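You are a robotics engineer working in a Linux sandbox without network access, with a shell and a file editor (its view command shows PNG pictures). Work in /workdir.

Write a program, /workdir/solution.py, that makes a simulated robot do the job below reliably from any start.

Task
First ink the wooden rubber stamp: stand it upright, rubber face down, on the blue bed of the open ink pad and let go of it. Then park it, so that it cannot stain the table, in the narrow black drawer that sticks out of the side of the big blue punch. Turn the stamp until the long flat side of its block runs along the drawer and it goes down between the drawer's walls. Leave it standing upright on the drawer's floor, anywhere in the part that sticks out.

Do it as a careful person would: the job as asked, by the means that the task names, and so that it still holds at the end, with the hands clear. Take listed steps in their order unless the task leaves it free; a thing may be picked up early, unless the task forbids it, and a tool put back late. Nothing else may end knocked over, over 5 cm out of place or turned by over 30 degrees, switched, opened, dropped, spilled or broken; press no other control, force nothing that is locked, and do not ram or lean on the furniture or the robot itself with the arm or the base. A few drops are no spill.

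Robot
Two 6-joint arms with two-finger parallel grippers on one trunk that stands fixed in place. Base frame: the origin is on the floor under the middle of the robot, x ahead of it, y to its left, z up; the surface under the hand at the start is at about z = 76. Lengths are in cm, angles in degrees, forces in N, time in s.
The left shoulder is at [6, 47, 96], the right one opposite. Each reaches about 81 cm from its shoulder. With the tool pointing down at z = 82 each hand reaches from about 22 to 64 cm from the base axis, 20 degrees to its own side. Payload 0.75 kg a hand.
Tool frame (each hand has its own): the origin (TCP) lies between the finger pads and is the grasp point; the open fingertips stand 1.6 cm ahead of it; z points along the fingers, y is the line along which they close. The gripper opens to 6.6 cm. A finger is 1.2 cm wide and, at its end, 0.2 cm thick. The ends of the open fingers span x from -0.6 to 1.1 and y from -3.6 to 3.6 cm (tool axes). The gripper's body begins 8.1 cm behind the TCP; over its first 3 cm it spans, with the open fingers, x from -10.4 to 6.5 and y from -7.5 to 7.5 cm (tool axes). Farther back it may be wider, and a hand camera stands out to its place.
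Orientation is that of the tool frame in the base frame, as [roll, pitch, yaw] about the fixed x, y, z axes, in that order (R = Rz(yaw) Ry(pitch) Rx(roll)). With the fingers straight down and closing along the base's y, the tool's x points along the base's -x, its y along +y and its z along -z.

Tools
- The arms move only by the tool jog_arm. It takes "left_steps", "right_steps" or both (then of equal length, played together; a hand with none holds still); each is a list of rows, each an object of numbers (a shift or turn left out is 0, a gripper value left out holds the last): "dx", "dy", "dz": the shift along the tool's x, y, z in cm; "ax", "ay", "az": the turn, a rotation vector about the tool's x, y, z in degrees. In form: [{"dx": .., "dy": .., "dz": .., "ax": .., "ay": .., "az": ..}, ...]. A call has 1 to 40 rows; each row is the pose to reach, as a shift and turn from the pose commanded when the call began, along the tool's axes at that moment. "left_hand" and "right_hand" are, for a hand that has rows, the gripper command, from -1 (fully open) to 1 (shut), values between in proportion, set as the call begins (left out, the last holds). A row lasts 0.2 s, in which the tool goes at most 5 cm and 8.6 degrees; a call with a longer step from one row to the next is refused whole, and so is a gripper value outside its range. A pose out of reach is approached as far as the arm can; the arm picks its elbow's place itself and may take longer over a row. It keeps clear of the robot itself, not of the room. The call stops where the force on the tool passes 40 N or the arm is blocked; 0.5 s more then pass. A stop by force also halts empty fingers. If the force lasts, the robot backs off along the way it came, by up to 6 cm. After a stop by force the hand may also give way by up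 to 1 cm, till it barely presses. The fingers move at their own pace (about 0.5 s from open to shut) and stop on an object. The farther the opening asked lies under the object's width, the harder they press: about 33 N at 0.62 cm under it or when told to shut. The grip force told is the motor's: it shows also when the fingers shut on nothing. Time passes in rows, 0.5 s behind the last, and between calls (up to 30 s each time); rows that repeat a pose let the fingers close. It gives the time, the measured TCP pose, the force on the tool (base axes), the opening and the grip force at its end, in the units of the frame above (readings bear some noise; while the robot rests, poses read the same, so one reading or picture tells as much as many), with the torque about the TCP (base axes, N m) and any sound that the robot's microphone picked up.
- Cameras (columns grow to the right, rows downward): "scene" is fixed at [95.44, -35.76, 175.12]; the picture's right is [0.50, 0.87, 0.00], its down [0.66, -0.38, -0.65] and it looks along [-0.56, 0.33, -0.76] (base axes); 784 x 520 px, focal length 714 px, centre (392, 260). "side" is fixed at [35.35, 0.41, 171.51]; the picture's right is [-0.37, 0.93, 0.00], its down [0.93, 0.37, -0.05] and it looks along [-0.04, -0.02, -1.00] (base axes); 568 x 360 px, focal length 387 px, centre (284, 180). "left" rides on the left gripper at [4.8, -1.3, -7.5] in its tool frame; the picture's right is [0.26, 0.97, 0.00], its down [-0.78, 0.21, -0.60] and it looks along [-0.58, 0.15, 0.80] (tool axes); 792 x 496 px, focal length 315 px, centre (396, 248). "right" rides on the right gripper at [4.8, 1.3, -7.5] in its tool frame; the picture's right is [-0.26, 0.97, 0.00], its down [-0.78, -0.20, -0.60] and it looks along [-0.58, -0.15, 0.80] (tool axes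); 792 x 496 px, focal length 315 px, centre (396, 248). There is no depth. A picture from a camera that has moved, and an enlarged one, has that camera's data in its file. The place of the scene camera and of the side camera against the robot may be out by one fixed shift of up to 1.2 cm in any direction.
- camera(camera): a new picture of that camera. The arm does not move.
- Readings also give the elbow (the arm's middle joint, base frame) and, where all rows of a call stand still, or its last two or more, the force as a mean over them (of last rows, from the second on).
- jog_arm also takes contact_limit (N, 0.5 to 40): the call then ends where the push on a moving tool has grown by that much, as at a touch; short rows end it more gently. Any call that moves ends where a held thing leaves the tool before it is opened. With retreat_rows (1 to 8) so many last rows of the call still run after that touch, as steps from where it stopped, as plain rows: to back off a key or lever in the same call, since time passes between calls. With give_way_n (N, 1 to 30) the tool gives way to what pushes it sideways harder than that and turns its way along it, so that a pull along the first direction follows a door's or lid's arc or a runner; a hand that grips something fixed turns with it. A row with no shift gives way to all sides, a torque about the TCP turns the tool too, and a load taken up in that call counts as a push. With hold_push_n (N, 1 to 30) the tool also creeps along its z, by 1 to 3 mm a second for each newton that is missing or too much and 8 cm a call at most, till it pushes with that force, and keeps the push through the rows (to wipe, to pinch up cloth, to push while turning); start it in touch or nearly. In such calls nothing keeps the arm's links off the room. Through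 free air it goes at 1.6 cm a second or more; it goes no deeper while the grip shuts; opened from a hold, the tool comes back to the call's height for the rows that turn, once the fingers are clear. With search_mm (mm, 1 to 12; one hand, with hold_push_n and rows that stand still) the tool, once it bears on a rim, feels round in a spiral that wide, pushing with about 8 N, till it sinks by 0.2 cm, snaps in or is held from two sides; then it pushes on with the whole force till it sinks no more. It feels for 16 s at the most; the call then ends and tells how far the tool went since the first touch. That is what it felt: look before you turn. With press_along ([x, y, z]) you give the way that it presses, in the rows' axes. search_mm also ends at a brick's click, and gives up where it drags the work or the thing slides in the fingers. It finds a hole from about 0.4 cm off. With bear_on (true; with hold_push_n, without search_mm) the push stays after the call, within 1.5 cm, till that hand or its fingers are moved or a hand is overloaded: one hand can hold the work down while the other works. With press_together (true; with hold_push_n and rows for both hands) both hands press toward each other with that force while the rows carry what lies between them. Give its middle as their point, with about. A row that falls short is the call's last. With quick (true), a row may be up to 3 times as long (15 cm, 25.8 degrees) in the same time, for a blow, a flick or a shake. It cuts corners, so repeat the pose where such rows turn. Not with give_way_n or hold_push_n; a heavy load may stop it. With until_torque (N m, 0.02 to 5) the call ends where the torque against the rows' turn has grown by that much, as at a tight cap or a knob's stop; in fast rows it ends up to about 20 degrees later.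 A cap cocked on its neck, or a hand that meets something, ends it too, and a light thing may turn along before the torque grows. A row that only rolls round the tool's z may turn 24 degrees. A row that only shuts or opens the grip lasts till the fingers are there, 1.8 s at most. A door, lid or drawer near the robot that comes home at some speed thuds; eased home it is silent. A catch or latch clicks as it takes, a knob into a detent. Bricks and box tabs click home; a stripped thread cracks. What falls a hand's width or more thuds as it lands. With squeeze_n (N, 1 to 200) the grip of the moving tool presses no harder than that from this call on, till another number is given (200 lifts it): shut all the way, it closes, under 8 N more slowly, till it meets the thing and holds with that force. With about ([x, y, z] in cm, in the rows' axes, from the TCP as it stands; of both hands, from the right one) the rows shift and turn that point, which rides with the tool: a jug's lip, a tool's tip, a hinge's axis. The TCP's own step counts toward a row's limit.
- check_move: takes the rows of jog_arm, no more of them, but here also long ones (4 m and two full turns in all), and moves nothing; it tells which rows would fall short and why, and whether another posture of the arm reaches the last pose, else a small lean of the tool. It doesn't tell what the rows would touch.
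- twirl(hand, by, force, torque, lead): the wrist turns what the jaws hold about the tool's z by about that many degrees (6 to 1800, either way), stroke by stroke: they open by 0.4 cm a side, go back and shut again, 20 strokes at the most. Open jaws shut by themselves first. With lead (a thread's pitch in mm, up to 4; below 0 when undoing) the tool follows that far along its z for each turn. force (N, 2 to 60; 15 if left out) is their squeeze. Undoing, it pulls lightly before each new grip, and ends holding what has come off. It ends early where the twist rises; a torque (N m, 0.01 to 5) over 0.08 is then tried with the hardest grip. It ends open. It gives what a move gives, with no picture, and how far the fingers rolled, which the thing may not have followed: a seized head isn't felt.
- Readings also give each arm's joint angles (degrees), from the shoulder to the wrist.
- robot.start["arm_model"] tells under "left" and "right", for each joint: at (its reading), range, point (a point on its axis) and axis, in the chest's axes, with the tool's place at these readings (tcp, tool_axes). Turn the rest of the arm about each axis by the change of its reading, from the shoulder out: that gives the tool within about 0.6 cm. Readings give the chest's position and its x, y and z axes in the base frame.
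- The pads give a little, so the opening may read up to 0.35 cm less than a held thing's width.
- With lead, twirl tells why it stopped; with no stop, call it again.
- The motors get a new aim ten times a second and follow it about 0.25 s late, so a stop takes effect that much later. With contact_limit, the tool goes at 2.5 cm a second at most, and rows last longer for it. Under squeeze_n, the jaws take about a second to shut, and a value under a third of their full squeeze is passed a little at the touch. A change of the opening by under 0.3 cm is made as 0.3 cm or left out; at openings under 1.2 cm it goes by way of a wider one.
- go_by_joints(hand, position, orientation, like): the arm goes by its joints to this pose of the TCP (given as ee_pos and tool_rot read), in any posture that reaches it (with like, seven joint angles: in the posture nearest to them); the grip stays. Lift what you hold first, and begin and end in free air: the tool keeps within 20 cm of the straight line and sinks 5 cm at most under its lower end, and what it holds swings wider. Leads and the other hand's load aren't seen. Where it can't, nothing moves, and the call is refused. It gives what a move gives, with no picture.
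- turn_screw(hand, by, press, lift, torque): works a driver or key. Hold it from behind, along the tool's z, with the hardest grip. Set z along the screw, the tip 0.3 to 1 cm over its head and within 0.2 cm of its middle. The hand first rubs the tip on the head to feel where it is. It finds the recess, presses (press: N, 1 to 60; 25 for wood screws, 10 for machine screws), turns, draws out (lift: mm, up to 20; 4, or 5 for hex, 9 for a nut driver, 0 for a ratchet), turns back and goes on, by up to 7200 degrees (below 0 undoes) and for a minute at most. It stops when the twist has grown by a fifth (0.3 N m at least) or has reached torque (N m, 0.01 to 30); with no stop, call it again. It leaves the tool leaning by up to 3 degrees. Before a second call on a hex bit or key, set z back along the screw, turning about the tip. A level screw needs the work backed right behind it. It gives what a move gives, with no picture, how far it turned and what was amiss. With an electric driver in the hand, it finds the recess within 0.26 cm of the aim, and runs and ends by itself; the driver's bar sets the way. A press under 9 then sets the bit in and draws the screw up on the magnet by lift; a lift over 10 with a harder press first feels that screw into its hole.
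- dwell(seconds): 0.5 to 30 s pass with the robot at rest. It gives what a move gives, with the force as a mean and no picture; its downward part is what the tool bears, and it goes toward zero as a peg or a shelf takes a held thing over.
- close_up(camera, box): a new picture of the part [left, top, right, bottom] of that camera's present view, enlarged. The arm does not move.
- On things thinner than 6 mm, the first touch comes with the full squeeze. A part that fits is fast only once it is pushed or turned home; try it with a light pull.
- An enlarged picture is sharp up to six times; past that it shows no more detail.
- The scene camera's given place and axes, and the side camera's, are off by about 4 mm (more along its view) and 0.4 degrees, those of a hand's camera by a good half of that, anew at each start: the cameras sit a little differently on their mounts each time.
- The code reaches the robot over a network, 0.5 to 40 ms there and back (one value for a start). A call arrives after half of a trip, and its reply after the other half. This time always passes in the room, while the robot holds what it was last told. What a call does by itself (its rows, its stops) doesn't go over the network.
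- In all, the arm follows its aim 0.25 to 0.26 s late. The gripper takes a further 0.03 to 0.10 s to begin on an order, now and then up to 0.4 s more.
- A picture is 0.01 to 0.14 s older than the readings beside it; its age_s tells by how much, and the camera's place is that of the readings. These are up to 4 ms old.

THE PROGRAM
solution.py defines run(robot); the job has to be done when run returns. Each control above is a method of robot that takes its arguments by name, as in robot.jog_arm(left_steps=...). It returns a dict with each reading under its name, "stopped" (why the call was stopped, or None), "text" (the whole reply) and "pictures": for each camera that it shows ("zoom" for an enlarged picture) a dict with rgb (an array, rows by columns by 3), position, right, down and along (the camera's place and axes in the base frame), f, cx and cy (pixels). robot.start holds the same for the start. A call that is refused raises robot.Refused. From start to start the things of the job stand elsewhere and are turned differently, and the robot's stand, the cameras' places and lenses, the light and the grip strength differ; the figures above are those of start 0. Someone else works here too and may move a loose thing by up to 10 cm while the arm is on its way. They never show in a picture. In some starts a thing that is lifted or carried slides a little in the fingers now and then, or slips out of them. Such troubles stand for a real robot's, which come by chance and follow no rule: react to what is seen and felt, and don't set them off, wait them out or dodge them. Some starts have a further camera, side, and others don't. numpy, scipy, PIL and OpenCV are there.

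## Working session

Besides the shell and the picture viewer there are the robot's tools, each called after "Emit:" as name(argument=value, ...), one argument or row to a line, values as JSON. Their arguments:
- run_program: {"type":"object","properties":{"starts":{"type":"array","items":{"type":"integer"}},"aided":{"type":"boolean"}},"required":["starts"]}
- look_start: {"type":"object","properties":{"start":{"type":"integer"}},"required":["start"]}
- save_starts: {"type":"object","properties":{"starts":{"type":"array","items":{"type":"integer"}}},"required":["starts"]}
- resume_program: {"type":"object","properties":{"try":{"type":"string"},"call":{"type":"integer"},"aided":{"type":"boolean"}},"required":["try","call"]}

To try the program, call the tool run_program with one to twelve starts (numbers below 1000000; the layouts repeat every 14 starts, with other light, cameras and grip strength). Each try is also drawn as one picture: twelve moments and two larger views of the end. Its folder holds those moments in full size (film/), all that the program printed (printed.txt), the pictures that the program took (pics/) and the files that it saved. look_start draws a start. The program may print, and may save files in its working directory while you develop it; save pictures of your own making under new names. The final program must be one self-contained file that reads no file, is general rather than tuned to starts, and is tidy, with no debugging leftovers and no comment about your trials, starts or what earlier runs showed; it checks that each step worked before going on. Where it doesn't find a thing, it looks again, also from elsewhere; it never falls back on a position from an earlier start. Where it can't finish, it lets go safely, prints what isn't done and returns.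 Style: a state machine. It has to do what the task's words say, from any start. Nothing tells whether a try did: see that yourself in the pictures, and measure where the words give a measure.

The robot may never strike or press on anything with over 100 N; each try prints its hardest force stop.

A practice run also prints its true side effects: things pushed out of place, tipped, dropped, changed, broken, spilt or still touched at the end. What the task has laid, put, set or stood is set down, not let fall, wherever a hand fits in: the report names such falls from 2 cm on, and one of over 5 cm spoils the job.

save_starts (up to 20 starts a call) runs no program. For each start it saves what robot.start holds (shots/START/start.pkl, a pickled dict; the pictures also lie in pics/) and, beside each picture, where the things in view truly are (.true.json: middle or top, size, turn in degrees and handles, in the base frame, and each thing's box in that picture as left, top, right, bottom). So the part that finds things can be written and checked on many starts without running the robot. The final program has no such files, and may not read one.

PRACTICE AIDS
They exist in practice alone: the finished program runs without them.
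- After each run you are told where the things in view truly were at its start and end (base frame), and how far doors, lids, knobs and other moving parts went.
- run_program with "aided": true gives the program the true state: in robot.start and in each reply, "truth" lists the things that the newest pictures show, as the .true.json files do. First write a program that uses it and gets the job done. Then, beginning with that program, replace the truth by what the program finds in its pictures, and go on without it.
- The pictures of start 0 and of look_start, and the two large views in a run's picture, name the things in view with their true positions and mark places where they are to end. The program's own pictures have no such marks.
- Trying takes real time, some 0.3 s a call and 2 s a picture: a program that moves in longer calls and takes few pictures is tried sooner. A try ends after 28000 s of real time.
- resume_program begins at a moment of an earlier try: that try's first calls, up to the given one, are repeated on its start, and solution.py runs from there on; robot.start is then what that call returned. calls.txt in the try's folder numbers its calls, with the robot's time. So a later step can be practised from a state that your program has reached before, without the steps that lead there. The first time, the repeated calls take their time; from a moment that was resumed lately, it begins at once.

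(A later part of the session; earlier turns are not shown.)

```bash
cd /workdir/dev; cat parts/40_robot.py parts/50_plan.py
```

```text
# ---------------------------------------------------------------------------
# The robot: readings, pictures and moves.
# ---------------------------------------------------------------------------

class Trouble(Exception):
    """A step did not work out; the job goes on from a fresh look."""


class Rig:
    """The robot with its newest readings."""

    def __init__(self, robot):
        self.robot = robot
        self.readings = dict(robot.start)
        self.fixed_cameras = [name for name in ("scene", "side") if name in robot.start["pictures"]]
        self.arms = [Arm(self, name) for name in ("left", "right")]

    def call(self, control, **arguments):
        reply = getattr(self.robot, control)(**arguments)
        self.readings.update(reply)
        return reply

    def look(self, camera):
        return View(self.call("camera", camera=camera)["pictures"][camera], camera)

    def look_closer(self, view, middle, share):
        """An enlargement of that share of a view's width and height, around a pixel."""
        whole = view.whole or view
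        half = min(share * whole.f / view.f, 1) * whole.size / 2
        middle = np.clip(whole.project(view.eye + view.rays(middle)), half, whole.size - half)
        left, top, right, bottom = box = np.r_[middle - half, middle + half].astype(int).tolist()
        closer = View(self.call("close_up", camera=view.camera, box=box)["pictures"]["zoom"], view.camera)
        closer.whole, closer.eye, closer.axes, closer.slack = whole, whole.eye, whole.axes, whole.slack
        hidden = whole.hidden[top:bottom, left:right].astype(np.uint8)
        closer.hidden = cv2.resize(hidden, tuple(closer.size.tolist())) > 0
        return closer


class Arm:
    """One arm.

    Its soft joints trail the command, so the command is tracked beside the reading. The hand is
    truly turned a few degrees from what is read; skew holds that turn as last seen in a picture.
    """

    ROW_KEYS = ("dx", "dy", "dz", "ax", "ay", "az")
    LEAD_RISING, LEAD_SINKING = 1.35, -0.35  # degrees by which the command leads the sticky shoulder

    def __init__(self, rig, name):
        self.rig, self.name = rig, name
        model = rig.readings["arm_model"][name]
        shoulder, elbow, wrist = (np.array(model["point"][joint]) for joint in (1, 3, 5))
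        self.shoulder = shoulder + rig.readings["chest position"]
        self.upper, self.fore = norm(elbow - shoulder), norm(wrist - elbow)
        self.hand = norm(model["tcp"] - wrist)
        self.skew = np.eye(3)
        self.sent, self.lead = self.read_pose(), 0.0
        self.mount, self.mount_rating = np.zeros(3), 0.0

    def reading(self, key):
        return self.rig.readings[f"{self.name}_{key}"]

    def read_pose(self):
        return frame(self.reading("ee_pos"),
                     Rotation.from_euler("xyz", self.reading("tool_rot"), degrees=True).as_matrix())

    @property
    def pose(self):
        return turned(self.read_pose(), self.skew)

    @property
    def command(self):
        return turned(self.sent, self.skew)

    @property
    def opening(self):
        return self.reading("opening")

    def grips(self):
        """Whether the fingers have stopped on something as wide as the stamp's handle."""
        return 1.0 < self.opening < 4.0

    def look(self):
        """The hand's picture, with its camera put where the fingers in it show it to be."""
        view, tool = self.rig.look(self.name), self.pose
        view.turn_about(tool[:3, 3], self.skew)
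        if self.opening > 6:
            offset, rating = camera_offset(view, tool, self.opening)
            if rating > max(self.mount_rating, 0.25):
                self.mount, self.mount_rating = offset, rating
        view.eye -= tool[:3, :3] @ self.mount
        view.hidden = finger_mask(view, tool, self.opening)
        view.slack = np.array([2.0, 4.0, 4.0])
        return view

    def level_by(self, view, seen):
        """Correct skew and view so that a thing seen in it stands level; returns its level pose."""
        correction = turn(yaw_of(seen) * UP) @ seen[:3, :3].T
        if norm(turn_vector(correction @ self.skew)) > 9:
            return seen
        self.skew = correction @ self.skew
        tip = self.pose[:3, 3]
        view.turn_about(tip, correction)
        return frame(tip, correction) @ frame(-tip) @ seen

    def led(self, pose, lead):
        """The pose with the whole arm raised about its shoulder."""
        axis = unit(np.cross(self.joints(pose)[0] - self.shoulder, UP))
        return frame(self.shoulder, turn(lead * axis)) @ frame(-self.shoulder) @ pose

    def elevation(self, pose):
        wrist, elbow = (joint - self.shoulder for joint in self.joints(pose))
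        return np.degrees(np.arctan2(elbow[2], elbow[:2] @ unit(wrist[:2])))

    def play(self, poses, **options):
        """Command these poses, one a row, with a row more wherever the shoulder turns back."""
        aims = [(self.sent, self.lead)]
        for pose in poses:
            pose, (last, lead) = turned(pose, self.skew.T), aims[-1]
            rise = self.elevation(pose) - self.elevation(last)
            if abs(rise) > 0.05 and rise * lead <= 0:
                lead = self.LEAD_RISING if rise > 0 else self.LEAD_SINKING
                aims.append((last, lead))
            aims.append((pose, lead))
        for first in range(1, len(aims), 40):
            batch, origin = aims[first:first + 40], inverse(self.led(self.sent, self.lead))
            steps = [step_between(np.eye(4), origin @ self.led(*aim)).round(4) for aim in batch]
            rows = [dict(zip(self.ROW_KEYS, step.tolist())) for step in steps]
            stopped = self.rig.call("jog_arm", **{f"{self.name}_steps": rows}, **options)["stopped"]
            self.sent, self.lead = batch[-1]
            lag = step_between(self.pose, self.command)
            if stopped or norm(lag[:3]) > 6 or norm(lag[3:]) > 12:
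                self.sent, self.lead = self.read_pose(), 0.0
                raise Trouble(stopped or f"the {self.name} arm fell short")

    def move(self, *targets, pace=2.0):
        """Go through the targets in straight lines, at pace cm a row."""
        poses, last = [], self.command
        for target in targets:
            step = step_between(last, target)
            count = 1 + int(max(norm(step[:3]) / pace, norm(step[3:]) / min(4 * pace, 7)))
            poses += [nudged(last, step * share) for share in np.linspace(0, 1, count + 1)[1:]]
            last = target
        self.play(poses)

    def move_by(self, step, pace=1.0):
        self.move(nudged(self.command, step), pace=pace)

    def settle(self, target, within, height_within):
        """Correct the command until the reading is at the target."""
        for _ in range(6):
            miss = step_between(self.pose, target)
            if norm(miss[:2]) < within and abs(miss[2]) < height_within and norm(miss[3:]) < 1.5 + 3 * within:
                return
            miss[2] *= abs(miss[2]) > height_within
            self.move_by(miss)

    def sink(self, landing):
        """Step down toward the landing pose until something bears the hand.

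        Joints that change direction stand still for a while, so a stall well above the landing
        has to last longer before it counts as a touch.
        """
        stride, stalled = 0.35, 0.0
        while True:
            miss = step_between(self.pose, landing)
            height = -miss[2]
            if stalled > (0.6 if height < 1.0 or self.reading("force")[2] > 16 else 3.5):
                return
            if height < -2.5:
                raise Trouble("nothing was felt under the stamp")
            step = 0.5 * np.clip(miss, -0.8, 0.8) * (height > 1.0)
            step[2] = -stride
            self.move_by(step)
            sunk = landing[2, 3] + height - self.pose[2, 3]
            stalled = 0.0 if sunk > 0.6 * stride else stalled + stride - sunk

    def open(self):
        self.play([self.command] * 4, **{f"{self.name}_hand": -1})

    def shut(self, squeeze=200):
        self.play([self.command] * 8, **{f"{self.name}_hand": 1}, squeeze_n=squeeze)

    def joints(self, poses):
        """Wrist and elbow for an array of tool poses."""
        wrist = poses[..., :3, 3] - self.hand * poses[..., :3, 2]
        span = np.minimum(norm(wrist - self.shoulder), self.upper + self.fore - 0.01)[..., None]
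        toward = unit(wrist - self.shoulder)
        along = (span ** 2 + self.upper ** 2 - self.fore ** 2) / (2 * span)
        rise = np.sqrt(np.maximum(self.upper ** 2 - along ** 2, 0)) * unit(UP - toward * toward[..., 2:])
        return wrist, self.shoulder + along * toward + rise

    def strain(self, poses):
        """0 for a pose that is easy to reach, 1 at the limit of a joint or near a singular posture."""
        poses = np.concatenate([frame(np.zeros(3), self.skew.T) @ poses[..., :3], poses[..., 3:]], axis=-1)
        wrist, elbow = self.joints(poses)
        out = wrist - self.shoulder
        forearm, pointing = unit(wrist - elbow), poses[..., :3, 2]
        elbow_axis, wrist_axis = unit(np.cross(UP, out)), unit(np.cross(forearm, pointing))

        def angle(a, b):
            return np.degrees(np.arccos(np.clip((a * b).sum(axis=-1), -1, 1)))

        full = self.upper + self.fore
        measures = [(norm(out), full - 10, full - 3.4), (norm(out), 20, 14), (norm(out[..., :2]), 15, 7),
                    (angle(forearm, pointing), 35, 12), (angle(forearm, pointing), 100, 122),
                    (angle(elbow_axis, wrist_axis), 50, 120), (angle(wrist_axis, poses[..., :3, 1]), 110, 165)]
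        return np.max([np.maximum((value - easy) / (limit - easy), 0) for value, easy, limit in measures], axis=0)


# ---------------------------------------------------------------------------
# Choosing a grasp. The knob is a ball, so the hand may come from any side.
# ---------------------------------------------------------------------------

STAND_OFF = 8.5     # the hand begins its approach this far from the knob
TOO_AWKWARD = 40.0  # a way that costs more than this is not tried
ROBOT_PLATE = np.array([[[-24.0, -61.0, 77.0], [18.0, 61.0, 82.5]]])

# The hand as balls (x, y, z, radius): rail, both camera housings, open fingers, wrist.
HAND_BALLS = np.array(
    [[x, y, -8.3, 1.7] for x in (-1.2, 1.2) for y in (-6.2, -3.1, 0, 3.1, 6.2)]
    + [[-8.0, 0, -10.8, 3.0], [-4.5, 0, -11.0, 2.0], [5.4, 0, -8.2, 2.0]]
    + [[x, y, -4.8, 1.5] for x in (-1.0, 1.2) for y in (-4.4, 4.4)]
    + [[0.2, y, -2.0, 1.3] for y in (-4.0, 4.0)]
    + [[0, 0, z, 3.5] for z in (-12.0, -16.0, -20.0)])


def hand_axes(heading, lean):
    """Tool axes with the fingers leaning from straight down toward the heading."""
    return turn(heading * UP) @ turn([0, -lean, 0]) @ np.diag([-1.0, 1.0, -1.0])


def backed_off(poses, distance):
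    return poses @ frame([0, 0, -distance])


def raised(poses, height):
    return frame(height * UP) @ poses


def gap_to_boxes(points, boxes):
    outside = np.maximum(boxes[:, 0] - points[..., None, :], points[..., None, :] - boxes[:, 1])
    return (norm(np.maximum(outside, 0)) + np.minimum(outside.max(axis=-1), 0)).min(axis=-1)


def clearance(poses, punch):
    """The gap between the hand and the punch, the robot's plate or low things on the table."""
    balls = HAND_BALLS[:, :3] @ np.swapaxes(poses[..., :3, :3], -1, -2) + poses[..., None, :3, 3]
    gaps = np.minimum(balls[..., 2] - TABLE - 1.5, gap_to_boxes(balls, ROBOT_PLATE))
    if punch is not None:
        gaps = np.minimum(gaps, gap_to_boxes(carry(inverse(punch), balls), ALL_BOXES))
    return (gaps - HAND_BALLS[:, 3]).min(axis=-1)


def awkwardness(arm, poses, punch):
    """A cost for each pose: about 0 if easy, over 10 if out of reach or touching something."""
    strain, gap = arm.strain(poses), clearance(poses, punch)
    return (5 * strain ** 2 + 100 * np.maximum(strain - 0.9, 0)
            + 0.4 * np.maximum(4.5 - gap, 0) ** 2 + 10 * np.maximum(1 - gap, 0))


def grasp_pose(stamp, axes):
    """The tool with the knob between its pads; a low knob is taken nearer to the fingertips."""
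    return frame(carry(stamp, KNOB), axes) @ frame([-0.2, 0, -0.6 if has_fallen(stamp) else 0.3])


def righting(stamp):
    """The shortest turn that stands the stamp upright."""
    return unit(np.cross(stamp[:3, 2], UP)) * tilt_of(stamp)


def carrying(stamp, end, swing, punch, count):
    """Poses of the stamp on its way to hang over the end, low but clear of the drawer's walls."""
    knob, poses = carry(stamp, KNOB), []
    for share in np.linspace(0, 1, count):
        axes = turn(share * swing * UP) @ turn(share * righting(stamp)) @ stamp[:3, :3]
        pose = frame(knob + share * (end - knob), axes) @ frame(-KNOB)
        gap = gap_to_boxes(carry(inverse(punch), pose[:3, 3]) * [1, 1, 0] + 3 * UP, ALL_BOXES)
        poses.append(raised(pose, TABLE + np.interp(gap, [6, 10], [5.8, 4.0]) - lowest_of(pose)))
    return np.array(poses)


def swung_up(stamp):
    """Where a fallen stamp comes to hang once it has been raised loosely by its knob."""
    knob = carry(stamp, KNOB) - 4 * stamp[:3, 2]
    knob[2] = lowest_of(stamp) + 8
    axes = turn(righting(stamp) * (1 - 20 / tilt_of(stamp))) @ stamp[:3, :3]
    return frame(knob, axes) @ frame(-KNOB)


def carry_costs(arm, grasps, stamp, goal, punch):
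    """For both swings about the vertical that line the stamp up with the goal, each grasp's cost."""
    nearest = wrap(yaw_of(goal) - yaw_of(turned(stamp, turn(righting(stamp)))), 180)
    costs = {}
    for swing in (nearest, nearest - np.copysign(180, nearest)):
        path = carrying(stamp, goal[:3, 3], swing, punch, 5)
        tools = [pose @ inverse(stamp) @ grasps for pose in (*path, frame(goal[:3, 3], path[-1, :3, :3]))]
        tools.append(backed_off(tools[-1], STAND_OFF))
        costs[swing] = (swing / 120) ** 2 + awkwardness(arm, np.array(tools), punch).max(axis=0)
    return costs


def easiest_grasp(arm, stamp, goal, punch):
    """The cost and the tool pose of the best grasp for taking the stamp to the goal."""
    grasps = np.array([grasp_pose(stamp, hand_axes(heading, lean)) for heading in range(-180, 180, 10)
                       for lean in range(0 if is_upright(stamp) else -40, 61, 5)])
    grasps = grasps[np.abs(grasps[:, :3, 1] @ stamp[:3, 2]) < 0.3]
    costs = np.maximum(awkwardness(arm, grasps, punch), awkwardness(arm, backed_off(grasps, STAND_OFF), punch))
    carried = swung_up(stamp) if has_fallen(stamp) else stamp
    holds = frame(carry(carried, KNOB) - carry(stamp, KNOB)) @ grasps
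    handle = carried[:3, 2] @ holds[:, :3, :3]
    slant = np.degrees(np.arctan2(-handle[:, 0], -handle[:, 2]))
    costs += ((slant - 15) / (20 if is_upright(stamp) else 35)) ** 2
    costs += np.minimum(*carry_costs(arm, holds, carried, goal, punch).values())
    return costs.min(), grasps[costs.argmin()]


def best_lookout(arm, view, held, place, swing, punch):
    """Where to carry the stamp first, so that the hand camera sees much of the place beside it."""
    stamp, costs = arm.pose @ held, []
    spots = carry(place.pose, place.lookouts)
    for spot in spots:
        tool = carrying(stamp, spot, swing, punch, 2)[-1] @ inverse(held)
        shown = view.shows(view.project(carry(arm.pose @ inverse(tool) @ place.pose, place.landmarks)))
        detour = norm(spot - stamp[:3, 3]) + norm(place.pose[:3, 3] - spot)
        costs.append(awkwardness(arm, tool, punch) + 0.2 * detour - 10 * min(shown.mean(), 0.6)
                     + 3 * max(8 - gap_to_boxes(spot, ROBOT_PLATE), 0)
                     + 3 * sum(norm(spot - used) < 3 for used in place.used_lookouts))
    return spots[np.argmin(costs)]


def route(arm, start, end, punch):
    """Poses for the empty hand, swinging round the shoulder, raised and drawn in as far as need be."""
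    def polar(pose):
        out = pose[:3, 3] - arm.shoulder
        heading = bearing(pose[:3, 1]) - 90
        rest = turn_vector(hand_axes(heading, 0).T @ pose[:3, :3])
        return np.r_[bearing(out), norm(out[:2]), pose[2, 3], wrap(heading - bearing(out)), rest]

    def pose_at(values):
        place = arm.shoulder * [1, 1, 0] + turn(values[0] * UP) @ [values[1], 0, values[2]]
        return frame(place, hand_axes(values[0] + values[3], 0) @ turn(values[4:]))

    shares = np.linspace(0, 1, 13)[1:, None]
    direct = polar(start) * (1 - shares) + polar(end) * shares
    bulge = np.minimum(1.5 * np.sin(np.pi * shares), 1)
    routes = [(0.2 * (rise + abs(pull)), np.array([pose_at(values) for values in
                                              direct + bulge * [0, -pull, rise, 0, 0, 0, 0]]))
              for rise in (2, 6, 10) for pull in (0, 5, 10, -5)]
    return min(routes, key=lambda way: way[0] + awkwardness(arm, way[1], punch).sum())[1]
```

```bash
cd /workdir/dev; cat parts/55_places.py parts/60_job.py parts/90_log.py parts/95_inject.py; cat build.sh inj.sh sl.sh ed.py
```

```text
# ---------------------------------------------------------------------------
# Places where the stamp is stood. A place's pose is the pose that the stamp is to have there.
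# ---------------------------------------------------------------------------

class Place:
    """A bare spot, for standing the stamp between two grasps."""

    name = "table"
    hover = 2.6                  # the stamp is aligned this high over the place
    extent = (50.0, 50.0, 50.0)  # how far from the place the corners of the stamp's face may be
    landmarks = np.zeros((1, 3))
    lookouts = np.zeros((1, 3))  # where the carried stamp may hang while the hand looks at the place

    def __init__(self, pose=None):
        self.pose, self.lost = pose, pose is None
        self.doubt, self.used_lookouts = None, []

    def found_at(self, pose, height):
        self.pose, self.lost = laid_flat(pose, height), False

    def expect(self):
        """Take the pose as only roughly known."""
        self.doubt = np.array([1.4, 1.4, 0.7, 1.8, 1.8, 3.5])

    def see(self, view):
        """Refine the pose from a hand's view; returns whether the place was there."""
        return True

    def may_be_unseen(self, view):
        """Whether the place can still be where it was, though this view did not bear it out."""
        return True

    def bears(self, stamp):
        return is_upright(stamp) and np.all(np.abs(carry(inverse(self.pose) @ stamp, FACE)) < self.extent)


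class Bed(Place):
    name = "ink pad"
    extent = (5.0, 3.1, 1.2)
    landmarks = BED_SHAPE.filling
    lookouts = grid(range(-6, 7, 2), range(-6, 7, 2), [0])

    def find(self, view):
        fit = find_bed(view, 0.6)
        if fit:
            self.found_at(fit.pose, TABLE + BED_HEIGHT)

    def see(self, view):
        fit = follow(view, ink(view), BED_SHAPE, self.pose, self.doubt, 0.5)
        if fit:
            self.found_at(fit.pose, fit.pose[2, 3])
            self.doubt = np.hypot(fit.doubt, [0.3, 0.3, 0.2, 0.7, 0.7, 1.0])
        return bool(fit)

    def may_be_unseen(self, view):
        return view.shows(view.project(carry(self.pose, self.landmarks))).mean() < 0.08


class Drawer(Place):
    name = "drawer"
    hover = 3.8
    extent = (5.8, 3.3, 1.2)
    spot = np.array([6.4, 0.0, 1.8])  # in the punch's axes
    landmarks = DRAWER_EDGES.mean(axis=1) - spot
    lookouts = grid([0], range(-8, 9), [0])

    @property
    def punch(self):
        return None if self.pose is None else self.pose @ frame(-self.spot)

    def find(self, view):
        punch = find_punch(view, 0.58)
        if punch is not None:
            self.found_at(punch @ frame(self.spot), TABLE + self.spot[2])

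    def see(self, view):
        starts = self.doubt[0] * np.array([[0, 0, 0], [1, 0, 0], [-1, 0, 0], [0, 1, 0], [0, -1, 0]])
        fits = [fit_drawer(view, self.punch @ frame(start), self.doubt) for start in starts]
        punch, rating, count = max(fits, key=lambda fit: (fit[1] - 0.3) * np.sqrt(fit[2]))
        # Each further visit follows a new sighting from afar, so a dimmer picture will do.
        if rating < max(0.53 - 0.03 * len(self.used_lookouts), 0.41) or count < 15:
            return False
        pose = punch @ frame(self.spot)
        self.found_at(pose, pose[2, 3])
        self.doubt = np.array([0.6, 0.6, 0.4, 1.5, 1.5, 2.0])
        return True


# ---------------------------------------------------------------------------
# The job, as a state machine: each state does one step and returns the next state.
# ---------------------------------------------------------------------------

MOST_SETBACKS = 20


class Job:
    def __init__(self, robot):
        self.rig = Rig(robot)
        self.failures = (Trouble, robot.Refused)
        self.bed, self.drawer = Bed(), Drawer()
        self.stamp = None              # its pose when last seen on its own
        self.arm = self.take = None    # the working arm and its grasp
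        self.held = None               # the stamp's pose in that hand
        self.goal = self.spare = None  # where the stamp is bound for, and where it last stood
        self.inked = self.parked = False
        self.setbacks = []
        self.retries = 0               # since the fingers last shut or opened on the stamp

    def run(self):
        state = self.survey
        while state:
            try:
                state = state()
            except self.failures as trouble:
                self.setbacks.append(str(trouble))
                state = self.recover
            if state and len(self.setbacks) > MOST_SETBACKS:
                state = self.give_up

    # --- the states of the job ---

    def survey(self):
        """Find whatever is not known, looking from more and more places."""
        places = [self.drawer] if self.inked else [self.bed, self.drawer]
        for view in self.views():
            if self.stamp is None:
                self.stamp = self.spot_stamp(view)
            for place in places:
                if place.lost:
                    place.find(view)
            missing = [place.name for place in places if place.lost]
            if self.stamp is not None and not missing:
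                return self.choose
        raise Trouble("could not find the " + " or the ".join(missing or ["stamp"]))

    def choose(self):
        """Choose arm and grasp. A fallen stamp may first have to be stood up somewhere else."""
        if is_upright(self.stamp) or not self.spare:
            self.spare = Place(laid_flat(self.stamp, lowest_of(self.stamp)))
        goals = [(self.drawer if self.inked else self.bed, 0)]
        if not is_upright(self.stamp):
            goals += [(self.bed, 4)] * (self.inked and not self.bed.lost)
            goals += [(Place(level(self.spare.pose[:3, 3], yaw)), 10) for yaw in range(0, 180, 45)]
        ways = [(*easiest_grasp(arm, self.stamp, goal.pose, self.drawer.punch), arm, goal, detour)
                for arm in self.rig.arms for goal, detour in goals]
        cost, self.take, self.arm, self.goal, _ = min(ways, key=lambda way: way[0] + way[-1])
        if cost > TOO_AWKWARD:
            raise Trouble("no grasp brings the stamp to its place")
        return self.approach

    def approach(self):
        self.park_arms(but=self.arm)
        self.travel(self.arm, backed_off(self.take, STAND_OFF))
        return self.close_in

    def close_in(self):
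        """Bring the pads to the knob, looking again after each move."""
        arm, axes = self.arm, self.take[:3, :3]
        for distance, leeway in ((3.8, 3.5), (0, 1.8), (0, 1.0), (0, 1.0), (0, 1.0)):
            expected = self.stamp
            self.see_stamp()
            change = inverse(expected) @ self.stamp
            if norm(carry(change, KNOB) - KNOB) > leeway or tilt_of(change) > 20 or abs(change[0, 0]) < 0.9:
                self.setbacks.append("the stamp was not where it had been seen")
                arm.move(backed_off(grasp_pose(expected, axes), STAND_OFF))
                return self.choose
            target = backed_off(grasp_pose(self.stamp, axes), distance)
            if distance == 0 and norm(target[:3, 3] - arm.pose[:3, 3]) < 0.35:
                return self.swing_up if has_fallen(self.stamp) else self.grasp
            arm.settle(target, 0.2, 0.25)
        raise Trouble("the fingers did not get to the knob")

    def swing_up(self):
        """Raise a fallen stamp loosely by its knob, so that the block swings in under it."""
        arm, hanging = self.arm, swung_up(self.stamp)
        shift = carry(hanging, KNOB) - carry(self.stamp, KNOB)
        arm.shut(squeeze=4)
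        arm.shut(squeeze=1.5)
        held = inverse(shifted(arm.pose, shift)) @ hanging
        arm.move(shifted(arm.command, shift * [0.3, 0.3, 0.6]), shifted(arm.command, shift), pace=0.3)
        self.stamp = arm.pose @ held
        return self.grasp

    def grasp(self):
        held = inverse(self.arm.pose) @ self.stamp
        self.arm.shut()
        self.see_held(held)
        self.retries = 0
        return self.transfer

    def transfer(self):
        """Lift the stamp, turn it and carry it until the hand camera has the goal in view."""
        arm, punch = self.arm, self.drawer.punch
        view = self.see_held(self.held)
        stamp = arm.pose @ self.held
        costs = carry_costs(arm, arm.pose, stamp, self.goal.pose, punch)
        swing = min(costs, key=costs.get)
        if costs[swing] > 1.5 * TOO_AWKWARD:
            self.setbacks.append(f"the {self.goal.name} was out of reach with that grasp")
            return self.put_back
        lookout = best_lookout(arm, view, self.held, self.goal, swing, punch)
        path = carrying(stamp, lookout, swing, punch, 9) @ inverse(self.held)
        arm.settle(path[0], 1.0, 0.8)
        self.check_grip()
        arm.move(*path[1:], pace=1.5)
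        self.goal.used_lookouts.append(lookout)
        self.goal.expect()
        return self.align

    def align(self):
        """Hang the stamp upright over the goal with its block lengthwise."""
        confirmed = False
        for _ in range(6):
            view = self.see_held(self.held)
            confirmed = self.goal.see(view) or (confirmed and self.goal.may_be_unseen(view))
            if not confirmed:
                return self.seek_goal
            target = raised(self.landing(), self.goal.hover)
            miss = step_between(self.arm.pose, target)
            if norm(miss[:2]) < 0.6 and abs(miss[2]) < 1 and norm(miss[3:]) < 4:
                return self.lower
            self.arm.settle(target, 0.35, 0.6)
        raise Trouble(f"the stamp did not come to hang over the {self.goal.name}")

    def lower(self):
        self.arm.sink(self.landing())
        self.see_held(self.held)
        self.stamp = self.arm.pose @ self.held
        if not self.goal.bears(self.stamp):
            raise Trouble(f"the stamp did not go down flat at the {self.goal.name}")
        return self.release

    def release(self):
        self.let_go()
        return self.check

    def check(self):
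        """See whether the stamp, now on its own, stands where it should."""
        self.goal.expect()
        view = self.see_stamp()
        if not ((self.goal.see(view) or self.goal.may_be_unseen(view)) and self.goal.bears(self.stamp)):
            raise Trouble(f"the stamp did not stand well at the {self.goal.name}")
        self.inked = self.inked or self.goal is self.bed
        self.parked = self.goal is self.drawer
        return self.withdraw if self.parked else self.choose

    def withdraw(self):
        """Take the hands away and make sure that the stamp has stayed."""
        self.park_arms()
        for camera in self.rig.fixed_cameras:
            fit = find_stamp(self.rig.look(camera), 0.6, self.stamp[2, 3])
            if fit and norm(carry(fit.pose, WAIST) - carry(self.stamp, WAIST)) > 7:
                self.parked = False
                raise Trouble("the stamp did not stay in the drawer")
        return None

    # --- the states after a setback ---

    def seek_goal(self):
        """The goal is not under the hand: look for it from here, then with the hand out of the way."""
        self.setbacks.append(f"the {self.goal.name} was not where it had been seen")
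        self.goal.lost = True
        for view in self.views_with_load():
            self.goal.find(view)
            if not self.goal.lost:
                return self.transfer
        return self.put_back

    def put_back(self):
        """Stand the stamp where it last stood, to begin afresh."""
        self.hover_at_spare()
        self.set_down_here()
        self.let_go()
        self.stamp = None
        return self.survey

    def recover(self):
        """Go on with the stamp if the hand still has it, else clear the hand and look for it."""
        self.retries += 1
        if self.parked:
            return self.withdraw
        if self.holding():
            return self.transfer if self.retries <= 3 else self.put_back
        if self.arm:
            self.let_go()
        self.stamp = None
        return self.survey

    def give_up(self):
        """Set down what is held, take the hands away and say what is left to do."""
        steps = [self.hover_at_spare, self.set_down_here] if self.holding() else []
        for step in steps + [self.let_go] * bool(self.arm) + [self.park_arms]:
            for _ in range(3):
                try:
                    step()
                    break
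                except self.failures as trouble:
                    print(f"While stopping: {trouble}.")
        undone = ("the hands may not be clear" if self.parked else
                  "the stamp is not parked in the drawer" if self.inked else
                  "the stamp is neither inked nor parked in the drawer")
        print(f"Not done: {undone} ({self.setbacks[-1]}).")
        return None

    # --- looking ---

    def views(self):
        """Pictures of the table from the fixed cameras and the hands; a retry begins further on."""
        if not self.setbacks:
            yield from map(self.rig.look, self.rig.fixed_cameras)
        sources = [self.views_past_arms(camera) for camera in self.rig.fixed_cameras]
        sources += [self.view_from_hand(arm, inward, lean)
                    for inward, lean in ((50, 15), (25, -5), (0, 15), (0, -15)) for arm in self.rig.arms]
        first = max(self.retries - 1, 0) % len(sources)
        for source in sources[first:] + sources[:first]:
            yield from source

    def views_past_arms(self, camera):
        self.park_arms()
        view = self.rig.look(camera)
        yield view
        for middle in ((0.5, 0.5), (0.3, 0.3), (0.7, 0.3), (0.3, 0.7), (0.7, 0.7)):
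            yield self.rig.look_closer(view, middle * view.size, 0.6)

    def view_from_hand(self, arm, inward, lean):
        self.park_arms(but=arm)
        heading = -np.sign(arm.shoulder[1]) * inward
        self.travel(arm, frame(arm.shoulder + turn(heading * UP) @ [36, 0, 4], hand_axes(heading, lean)))
        yield arm.look()

    def views_with_load(self):
        for moved in (False, True):
            if moved:
                self.hover_at_spare()
            yield self.see_held(self.held)
            yield from map(self.rig.look, self.rig.fixed_cameras)

    def spot_stamp(self, view):
        """The stamp's pose, or None. Unless it plainly stands, an enlargement decides."""
        fit = find_stamp(view, 0.7)
        if fit and is_upright(fit.pose):
            return fit.pose
        for outline in stamp_outlines(view, TABLE):
            share = 14 * view.scale(view.on_level(outline.middle, TABLE)) / view.size[1]
            fit = find_stamp(self.rig.look_closer(view, outline.middle, share), 0.35)
            if fit:
                return raised(fit.pose, max(TABLE - lowest_of(fit.pose), 0))
        return None

    def see_stamp(self):
        """Update the free stamp's pose; returns the hand's view, with the stamp hidden."""
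        view = self.arm.look()
        fit = find_stamp(view, 0.3, lowest_of(self.stamp))
        if not fit:
            raise Trouble("the hand camera did not show the stamp")
        self.stamp = self.arm.level_by(view, fit.pose)
        view.hidden |= pixels_near(view, STAMP_SHAPE, self.stamp, 0.35)
        return view

    def see_held(self, expected):
        """Update how the stamp sits in the fingers; returns the view, with the stamp hidden."""
        self.check_grip()
        view = self.arm.look()
        fit = find_held_stamp(view, self.arm.pose, expected)
        if not fit:
            raise Trouble("the stamp could not be made out in the fingers")
        self.held = inverse(self.arm.pose) @ fit.pose
        view.hidden |= pixels_near(view, STAMP_SHAPE, fit.pose, 0.35)
        return view

    # --- moving ---

    def holding(self):
        return self.held is not None and self.arm.grips()

    def check_grip(self):
        if not self.arm.grips():
            raise Trouble("the stamp is not in the fingers")

    def landing(self):
        """The tool pose that stands the held stamp at the goal."""
        yaw, goal = yaw_of(self.arm.pose @ self.held), self.goal.pose
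        return level(goal[:3, 3], yaw + wrap(yaw_of(goal) - yaw, 180)) @ inverse(self.held)

    def travel(self, arm, end):
        arm.move(*route(arm, arm.command, end, self.drawer.punch), pace=4)

    def park_arms(self, but=None):
        for arm in self.rig.arms:
            rest = frame(arm.shoulder + [25, 0, 4], hand_axes(0, 0))
            if arm is not but and np.any(np.abs(arm.pose[:3, 3] - rest[:3, 3] + [6, 0, 0]) > [9, 5, 11]):
                self.travel(arm, rest)

    def hover_at_spare(self):
        """Carry the stamp over the spare place, turned whichever way is easiest."""
        arm, punch = self.arm, self.drawer.punch
        paths = {swing: carrying(arm.pose @ self.held, self.spare.pose[:3, 3], swing, punch, 9) @ inverse(self.held)
                 for swing in range(-120, 121, 20)}
        path = paths[min(paths, key=lambda swing: abs(swing) / 10 + awkwardness(arm, paths[swing], punch).sum())]
        arm.move(*path, pace=1.5)

    def set_down_here(self):
        arm = self.arm
        arm.sink(raised(arm.pose, self.spare.pose[2, 3] - lowest_of(arm.pose @ self.held)))

    def let_go(self):
        """Open the fingers and draw them straight back."""
        arm = self.arm
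        arm.open()
        if arm.opening < 6:
            raise Trouble("the fingers did not open")
        if self.held is not None:
            self.held, self.retries = None, 0
        if arm.pose[2, 3] < TABLE + 13:
            arm.move(backed_off(arm.command, STAND_OFF), pace=1.0)


def run(robot):
    Job(robot).run()


# practice-only logger
import pickle as _pickle, traceback as _tb, io as _io, sys as _sys, functools as _ft
np.set_printoptions(precision=2, suppress=True, linewidth=220)
_run = run
_LOG = []; _NOTES = []; _JOB = []
def _p(P): return None if P is None else '%s y%.0f t%.1f' % (P[:3, 3], yaw_of(P), tilt_of(P))
class _Spy:
    def __init__(s, robot): s._r = robot; s.start = robot.start; s.Refused = robot.Refused; _LOG.append(('start', {}, robot.start))
    def __getattr__(s, n):
        def f(**k):
            r = getattr(s._r, n)(**k); _LOG.append((n, k, r)); i = len(_LOG) - 1
            if r.get('stopped') or r.get('sound'): print('   #%d' % i, n, 'STOPPED', r.get('stopped'), r.get('sound'))
            extra = [l for l in r['text'].split('\n') if n == 'jog_arm' and not l.startswith(('left_', 'right_', 'time', 'chest', 'left joints', 'right joints'))]
            if extra: print('   #%d' % i, extra)
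            if any(f.name == 'sink' for f in _tb.extract_stack()):
                h = 'left' if 'left_steps' in k else 'right'; print('   #%d sink' % i, r[h + '_ee_pos'], r[h + '_force'])
            t = [t for t in r.get('truth') or [] if t['name'] == 'rubber stamp']
            b = [t for t in r.get('truth') or [] if t['name'] == 'ink pad' and 'top' in t]
            if r['pictures']: print('   #%d' % i, n, k.get('camera'), *(('true', t[0]['centre'], t[0].get('yaw'), t[0].get('tilt')) if t else ()), *(('pad', b[0]['top'], b[0].get('yaw')) if b else ()))
            return r
        return f
def _wrap(owner, name, show):
    g = globals(); f = g[name] if owner is None else getattr(owner, name)
    @_ft.wraps(f)
    def w(*a, **k):
        if show == 'state': print(name.upper())
        try: r = f(*a, **k)
        except Exception as e:
            if show == 'state': print('  TROUBLE', repr(e))
            raise
        if show != 'state': show(r, *a)
        return r
    g.__setitem__(name, w) if owner is None else setattr(owner, name, w)
def _fit(n):
    def s(r, *a): print('  ', n, r and '%s share %.2f cover %.2f shown %.2f doubt %s' % (_p(r.pose), r.share, r.cover, r.shown, r.doubt))
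    return s
for _n in 'survey choose approach close_in swing_up put_back grasp transfer align lower release check withdraw seek_goal recover give_up'.split(): _wrap(Job, _n, 'state')
for _n in 'find_stamp find_bed follow'.split(): _wrap(None, _n, _fit(_n))
_wrap(None, 'drawer_around', lambda r, *a: print('   drawer_around', _p(r[0]), '%.2f' % r[1], r[2]))
_FD = []
_wrap(None, 'fit_drawer', lambda r, *a: _FD.append('%.2f/%d' % r[1:]))
_wrap(Drawer, 'see', lambda r, d, v: print('   drawer', r, _p(d.pose), *_FD[-5:]))
_wrap(None, 'easiest_grasp', lambda r, arm, *a: print('   plan', arm.name, '%.1f' % r[0], 'heading %.0f lean %.0f' % (bearing(r[1][:3, 1]) - 90, 180 - tilt_of(r[1]))))
_wrap(Job, 'see_held', lambda r, j, *a: print('   held', carry(j.held, KNOB), 'axis', j.held[:3, 2], 'open', j.arm.opening))
_wrap(Job, 'see_stamp', lambda r, j, *a: print('   skew', turn_vector(j.arm.skew), 'mount', j.arm.mount))
_wrap(Job, '__init__', lambda r, j, *a: _JOB.append(j))
def _note(r, arm):
    j = _JOB[0]; _NOTES.append(dict(i=len(_LOG) - 1, arm=arm.name, pose=arm.pose, skew=arm.skew, mount=arm.mount, opening=arm.opening, state=[f.name for f in _tb.extract_stack() if f.name in ('close_in', 'grasp', 'transfer', 'align', 'lower', 'check', 'survey', 'seek_goal', 'recover')], stamp=j.stamp, bed=j.bed.pose, punch=j.drawer.punch, held=j.held, bound_for={'ink pad': 'bed'}.get(j.goal and j.goal.name, j.goal and j.goal.name), doubt=j.goal and j.goal.doubt))
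_wrap(Arm, 'look', _note)
def run(robot):
    spy = _Spy(robot); out = _sys.stdout; _sys.stdout = buf = _io.StringIO()
    try: _run(spy); print('END inked', _JOB[0].inked, 'parked', _JOB[0].parked, dict(__import__('collections').Counter(t[:44] for t in _JOB[0].setbacks)))
    except Exception: print(_tb.format_exc())
    finally:
        _sys.stdout = out; open('log.txt', 'w').write(buf.getvalue()); _pickle.dump(_LOG, open('log.pkl', 'wb')); _pickle.dump(_NOTES, open('notes.pkl', 'wb'))
        print('\n'.join(buf.getvalue().strip().split('\n')[-1:])[:400])


# practice-only fault injector
_KINDS = KINDS
_run_logged = run
def _inject(robot):
    import zlib
    rng = np.random.default_rng(zlib.crc32(repr(robot.start['left_ee_pos']).encode() + repr(robot.start['pictures']['scene']['position']).encode()) + SEED)
    kind = _KINDS[rng.integers(len(_KINDS))]; said = [kind]
    def jolt(pose):
        a, r, y = rng.uniform(0, 360), rng.uniform(3, 10), rng.uniform(-25, 25)
        said.append('%.0fcm@%.0f' % (r, a)); print('   INJECT', said)
        return level(pose[:3, 3] + turn(a * UP) @ [r, 0, 0], yaw_of(pose) + y)
    def before(name, nth, action):
        f = getattr(Job, name); n = [0]
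        def g(self):
            n[0] += 1
            if n[0] == nth: action(self)
            return f(self)
        g.__name__ = name; setattr(Job, name, g)
    def drop_in_next_carry(job, tip):
        arm = job.arm; move = arm.move
        def m(*targets, pace=2.0):
            if len(targets) < 5: return move(*targets, pace=pace)
            del arm.move
            k = int(rng.integers(1, len(targets))); said.append('k=%d' % k); print('   INJECT', said)
            move(*targets[:k], pace=pace); here = arm.command
            if tip:
                a = rng.uniform(0, 360); said.append('tip@%.0f' % a)
                best = min((turned(here, turn(turn(b * UP) @ [42, 0, 0])) for b in (a, a + 90, a + 180, a + 270)), key=lambda p: awkwardness(arm, p, job.drawer.punch) + rng.uniform(0, 3))
                move(best)
            arm.open(); move(backed_off(arm.command, 3)); arm.shut(); move(*[raised(t, 3) for t in targets[k:]], pace=pace)
        arm.move = m
    if kind == 'stamp': before('choose', 1, lambda j: setattr(j, 'stamp', jolt(j.stamp)))
    if kind == 'pad': before('choose', 1, lambda j: setattr(j.bed, 'pose', jolt(j.bed.pose)))
    if kind in ('drop1', 'drop2', 'tip1', 'tip2'): before('transfer', int(kind[-1]), lambda j: drop_in_next_carry(j, kind[0] == 't'))
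    if kind == 'blind': before('survey', 1, lambda j: setattr(j.rig, 'fixed_cameras', []))
    if kind.startswith('quit'):
        def quit_(j):
            j.setbacks += ['x'] * MOST_SETBACKS; raise Trouble('injected')
        before(kind[5:-1], int(kind[-1]), quit_)
    return said
def run(robot):
    said = _inject(robot)
    _run_logged(robot); print(said)
cd /workdir/dev/parts
if [ "$1" = final ]; then cat [0-8]*.py > /workdir/solution.py; else cat [0-8]*.py 90_log.py $@ > /workdir/solution.py; fi
python3 -c "import ast;ast.parse(open('/workdir/solution.py').read())"; date
# usage: sh inj.sh SEED kind kind ...
cd /workdir/dev; seed=$1; shift
k=$(python3 -c "import sys;print(sys.argv[1:])" "$@")
sed -e "s/= KINDS/= $k/" -e "s/SEED/$seed/" parts/95_inject.py > /tmp/inj.py
sh build.sh /tmp/inj.py
sed -e 's/ doubt.*//' -e 's/(the readings.*//' -e 's/  */ /g' "$@" | grep -v -e sink -e skew
def sub(p,a,b):
    p='/workdir/dev/parts/'+p; s=open(p).read(); assert s.count(a)==1,(p,a,s.count(a)); open(p,'w').write(s.replace(a,b))
def span(p,a,z,b):
    """replace from a up to (not including) z"""
    p='/workdir/dev/parts/'+p; s=open(p).read(); i=s.index(a); j=s.index(z,i+1) if z else len(s); open(p,'w').write(s[:i]+b+s[j:])
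```

```bash
cd /workdir; ls runs/017_start32; sh dev/sl.sh runs/017_start32/log.txt | cut -c1-170 | head -120
```

```text
calls.txt
film
film.png
log.pkl
log.txt
notes.pkl
pics
printed.txt
solution.py
SURVEY
 #1 camera scene true [39.0, -7.0, 79.9] -90.0 0 pad [27.4, 7.0, 77.4] -165.0
 find_stamp [39.15 -7.36 76. ] y-90 t0.0 share 1.00 cover 1.00 shown 1.00
 find_bed [27.54 6.52 77.4 ] y-166 t0.0 share 1.00 cover 0.99 shown 1.00
 drawer_around [53.95 17.43 76. ] y-89 t0.0 0.68 115
CHOOSE
 plan left 2.6 heading -60 lean 35
 plan right 0.7 heading -240 lean 25
APPROACH
CLOSE_IN
 #4 camera right true [39.0, -7.0, 79.9] -90.0 0 pad [27.4, 7.0, 77.4] -165.0
 find_stamp [38.8 -7.14 75.78] y91 t1.2 share 1.00 cover 0.99 shown 1.00
 #9 camera right true [39.0, -7.0, 79.9] -90.0 0 pad [27.4, 7.0, 77.4] -165.0
 find_stamp [39.03 -7.12 75.89] y91 t0.2 share 1.00 cover 0.95 shown 1.00
 #12 camera right true [39.0, -7.0, 79.9] -90.0 0 pad [27.4, 7.0, 77.4] -165.0
 find_stamp [38.96 -7.11 75.89] y90 t0.3 share 0.91 cover 1.00 shown 1.00
GRASP
 #14 camera right true [39.0, -7.0, 79.9] -90.0 0 pad [27.4, 7.0, 77.4] -165.0
 follow [38.98 -7.09 76.01] y90 t0.9 share 0.89 cover 1.00 shown 0.96
 held [ 0.21 -0.06 -0.58] axis [-0.44 -0.01 -0.9 ] open 2.65
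TRANSFER
 #15 camera right true [39.0, -7.0, 79.9] -90.0 0 pad [27.4, 7.0, 77.4] -165.0
 follow [38.98 -7.09 76.01] y90 t1.0 share 0.90 cover 1.00 shown 0.96
 held [ 0.21 -0.07 -0.59] axis [-0.44 -0.01 -0.9 ] open 2.65
ALIGN
 #19 camera right true [28.9, 0.6, 84.0] -166.0 1 pad [27.4, 7.0, 77.4] -165.0
 follow [29.19 0.58 80.09] y14 t1.5 share 0.80 cover 0.98 shown 0.96
 held [ 0.25 -0.07 -0.51] axis [-0.42 0. -0.91] open 2.65
 follow [27.88 7.29 77.18] y-165 t0.6 share 1.00 cover 1.00 shown 0.83
 #21 camera right true [27.9, 7.3, 83.8] -165.0 2 pad [27.4, 7.0, 77.4] -165.0
 follow [28.08 7.22 79.94] y15 t0.8 share 0.75 cover 0.98 shown 0.96
 held [ 0.23 -0.06 -0.52] axis [-0.42 0. -0.91] open 2.65
 follow [27.79 7.01 77.48] y-165 t0.7 share 1.00 cover 1.00 shown 0.11
LOWER
 #33 camera right true [27.8, 7.3, 81.3] -164.0 0 pad [27.4, 7.0, 77.4] -165.0
 follow [28.17 7.44 77.22] y15 t0.4 share 0.76 cover 0.96 shown 0.98
 held [ 0.08 -0.02 -0.26] axis [-0.44 0.02 -0.9 ] open 2.65
RELEASE
CHECK
 #36 camera right true [27.8, 7.4, 81.3] -164.0 0 pad [27.4, 7.0, 77.4] -165.0
 find_stamp [28.39 7.53 77.25] y16 t1.9 share 0.92 cover 1.00 shown 1.00
 follow None
 TROUBLE Trouble('the stamp did not stand well at the ink pad')
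RECOVER
SURVEY
 #39 camera scene true [27.8, 7.4, 81.3] -164.0 0 pad [27.4, 7.0, 77.4] -165.0
 find_stamp [26.51 6.84 76. ] y15 t0.0 share 0.95 cover 1.00 shown 1.00
CHOOSE
 plan left 0.0 heading -150 lean 15
 plan right 0.8 heading 90 lean 25
APPROACH
CLOSE_IN
 #41 camera left true [27.8, 7.4, 81.3] -164.0 0 pad [27.4, 7.0, 77.4] -165.0
 find_stamp [27.03 6.66 77.93] y13 t4.9 share 1.00 cover 0.98 shown 1.00
 #44 camera left true [27.8, 7.4, 81.3] -164.0 0 pad [27.4, 7.0, 77.4] -165.0
 find_stamp [27.96 7.39 77.84] y14 t0.7 share 0.99 cover 0.98 shown 1.00
 #47 camera left true [27.8, 7.4, 81.3] -164.0 0 pad [27.4, 7.0, 77.4] -165.0
 find_stamp [28.05 7.3 77.96] y14 t0.5 share 0.97 cover 0.93 shown 1.00
GRASP
 #49 camera left true [27.7, 7.5, 81.3] -165.0 1 pad [27.4, 7.0, 77.4] -165.0
 follow [27.92 7.45 77.85] y14 t1.3 share 0.82 cover 0.95 shown 0.93
 held [ 0.04 0.05 -0.37] axis [-0.28 -0.03 -0.96] open 2.64
TRANSFER
 #50 camera left true [27.7, 7.5, 81.3] -165.0 1 pad [27.4, 7.0, 77.4] -165.0
 follow [27.93 7.46 77.84] y14 t1.5 share 0.82 cover 0.95 shown 0.94
 held [ 0.03 0.05 -0.36] axis [-0.28 -0.03 -0.96] open 2.64
 INJECT ['tip2', 'k=6']
ALIGN
 TROUBLE Trouble('the stamp is not in the fingers')
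RECOVER
SURVEY
 #61 camera scene true [38.4, -4.8, 77.6] -149.0 89 pad [27.4, 7.0, 77.4] -165.0
 find_stamp None
 #62 close_up scene true [38.4, -4.8, 77.6] -149.0 89 pad [27.4, 7.0, 77.4] -165.0
 find_stamp [36.56 -1.84 77.53] y30 t89.3 share 0.63 cover 0.93 shown 1.00
CHOOSE
 plan left 10.5 heading -70 lean 20
 plan left 9.4 heading -70 lean 25
 plan left 16.3 heading -50 lean 20
 plan left 11.5 heading -50 lean 25
 plan left 8.3 heading -60 lean 25
 plan right 6.2 heading -250 lean 35
 plan right 5.9 heading -250 lean 35
 plan right 6.8 heading -250 lean 35
 plan right 7.8 heading -50 lean 5
 plan right 6.1 heading -230 lean 35
APPROACH
CLOSE_IN
 #64 camera right true [38.4, -4.8, 77.6] -149.0 89 pad [27.4, 7.0, 77.4] -165.0
 find_stamp [36.06 -1.61 76.93] y31 t83.7 share 0.79 cover 0.92 shown 1.00
 #66 camera right true [38.4, -4.8, 77.6] -149.0 89 pad [27.4, 7.0, 77.4] -165.0
 find_stamp [36.16 -1.46 77.1 ] y31 t85.2 share 0.75 cover 0.94 shown 1.00
 #68 camera right true [38.4, -4.8, 77.6] -149.0 89 pad [27.4, 7.0, 77.4] -165.0
 find_stamp [ 5.9 120.05 77.86] y55 t98.0 share 0.76 cover 0.81 shown 1.00
CHOOSE
 plan left 196.0 heading -230 lean 60
 plan left 196.2 heading -230 lean 60
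 plan left 197.7 heading -230 lean 60
 plan left 204.5 heading -230 lean 55
 plan left 196.2 heading -230 lean 60
 plan right 5309.6 heading -230 lean 60
 plan right 5309.7 heading -230 lean 60
 plan right 5309.4 heading -230 lean 60
 plan right 5309.4 heading -230 lean 60
 plan right 5309.7 heading -230 lean 60
 TROUBLE Trouble('no grasp brings the stamp to its place')
RECOVER
SURVEY
 #72 camera scene true [38.4, -4.8, 77.6] -149.0 89 pad [27.4, 7.0, 77.4] -165.0
 find_stamp None
 #73 close_up scene true [38.4, -4.8, 77.6] -149.0 89 pad [27.4, 7.0, 77.4] -165.0
 find_stamp [36.55 -1.84 77.52] y30 t89.2 share 0.62 cover 0.92 shown 1.00
CHOOSE
 plan left 10.5 heading -70 lean 20
 plan left 9.4 heading -70 lean 25
 plan left 16.3 heading -50 lean 20
 plan left 11.4 heading -50 lean 25
 plan left 8.3 heading -60 lean 25
 plan right 6.1 heading -250 lean 35
 plan right 5.8 heading -250 lean 35
```

```bash
cd /workdir/dev; cat lib.py v6.py common.py
```

```text
from common import *
for _f in sorted(glob.glob('/workdir/dev/parts/[1-8]*.py')): exec(compile(open(_f).read(),_f,'exec'))
np.set_printoptions(precision=2,suppress=True,linewidth=200)
def draw_lines(im,v,P,pieces,col=(255,255,0)):
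    for e in carry(P,np.array(pieces)):
        if v.depth(e).min()>1: cv2.polylines(im,[np.int32(np.clip(v.project(e),-5e3,5e3)*16)],False,col,1,cv2.LINE_AA,4)
def bright(rgb,g=0.7): return np.ascontiguousarray(np.uint8(255*(np.asarray(rgb)/255)**g))
def tool(d,h): return frame(d[h+'_ee_pos'],Rotation.from_euler('xyz',d[h+'_tool_rot'],degrees=True).as_matrix())

def notes(name):
    """yield (note, view) for every hand look of a run"""
    L=runlog(name)
    for n in pickle.load(open(rundir(name)+'/notes.pkl','rb')):
        r=L[n['i']][2]; v=View(r['pictures'][n['arm']]); t=n['pose']
        v.turn_about(t[:3,3],n['skew']); v.eye-=t[:3,:3]@n['mount']; v.hidden=finger_mask(v,t,n['opening']); v.slack=np.array([2.,4,4])
        n['truth']={x['name']+('_top' if 'top' in x else ''):x for x in r.get('truth') or []}
        yield n,v
def contour(im,m,col):
    cv2.drawContours(im,cv2.findContours(m.astype(np.uint8),cv2.RETR_LIST,cv2.CHAIN_APPROX_NONE)[0],-1,col,1)
def held_view(n,v):
    f=follow(v,wood(v),STAMP_SHAPE,n['pose']@n['held'],[.5,.5,.5,10,10,10],.2)
    v.hidden|=pixels_near(v,STAMP_SHAPE,f.pose,.35); return f.pose
def true_in_hand_frame(n,S,P):
    """true pose P (base) moved into the hand's believed frame via the stamp"""
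    t=n['truth']['rubber stamp']; c=carry(S,[0,0,3.9])
    return level(c,wrap(yaw_of(S)-t['yaw'],180))@frame(-np.array(t['centre']))@P
SPOT_IN_DRAWER=Drawer.spot
from lib import *
import sys
ims=[]
for n,v in notes(sys.argv[1]):
    if n['i'] in map(int,sys.argv[2:]) or len(sys.argv)==2 and len(ims)<9:
        im=bright(v.rgb)
        contour(im,v.hidden,(255,0,0)); contour(im,wood(v).mask,(255,0,255))
        if n['stamp'] is not None: contour(im,pixels_near(v,STAMP_SHAPE,n['stamp'],0),(255,255,0))
        ims.append(label(im,f"#{n['i']}"))
save('b.png',mosaic(ims,3,1600))
import pickle, json, glob, os, numpy as np, cv2
def load(s):
    d=pickle.load(open(f'/workdir/shots/{s}/start.pkl','rb'))
    T={}
    for f in glob.glob(f'/workdir/shots/{s}/pics/*.true.json'):
        for t in json.load(open(f))['things']:
            n=t['name']+('_top' if 'top' in t else '')
            T.setdefault(n,t)
    if int(s)>=14:
        for f in glob.glob(f'/workdir/shots/{int(s)%14}/pics/*.true.json'):
            for t in json.load(open(f))['things']:
                T.setdefault(t['name']+('_top' if 'top' in t else ''),dict(t,hidden=True))
    return d,T
def mosaic(ims,cols,w=None):
    h=max(i.shape[0] for i in ims); ww=max(i.shape[1] for i in ims)
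    rows=(len(ims)+cols-1)//cols
    M=np.zeros((rows*h,cols*ww,3),np.uint8)
    for k,i in enumerate(ims):
        M[k//cols*h:k//cols*h+i.shape[0],k%cols*ww:k%cols*ww+i.shape[1]]=i
    if w: M=cv2.resize(M,(w,int(M.shape[0]*w/M.shape[1])),interpolation=cv2.INTER_AREA)
    return M
def save(n,rgb): cv2.imwrite('/workdir/view/'+n,np.ascontiguousarray(rgb[...,::-1]))
def label(im,t):
    im=np.ascontiguousarray(im).copy(); cv2.putText(im,str(t),(5,22),0,0.8,(255,255,0),2); return im
def rd(p): return cv2.imread(p)[...,::-1]
def runlog(name): return pickle.load(open(rundir(name)+'/log.pkl','rb'))
def starts(): return sorted(int(s) for s in os.listdir('/workdir/shots'))
def proj(p,X):
    d=np.asarray(X,float)-p['position']; z=d@p['along']
    return np.stack([p['cx']+p['f']*(d@p['right'])/z,p['cy']+p['f']*(d@p['down'])/z],-1)
def drawer_truth(T):
    d=T['punch drawer_top']; a=np.radians(d['yaw']); u=np.array([np.cos(a),np.sin(a),0])
    o=np.array(d['top'])+5.4*u; o[2]=76
    return o,a
def rundir(n): return '/workdir/runs/'+n if os.path.isdir('/workdir/runs/'+n) else glob.glob(f'/workdir/runs/{n}*')[0]
```

```bash
cd /workdir/dev; python3 v6.py 017_start32 21 33 36 64 66 68
```

```text
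(no output)
```

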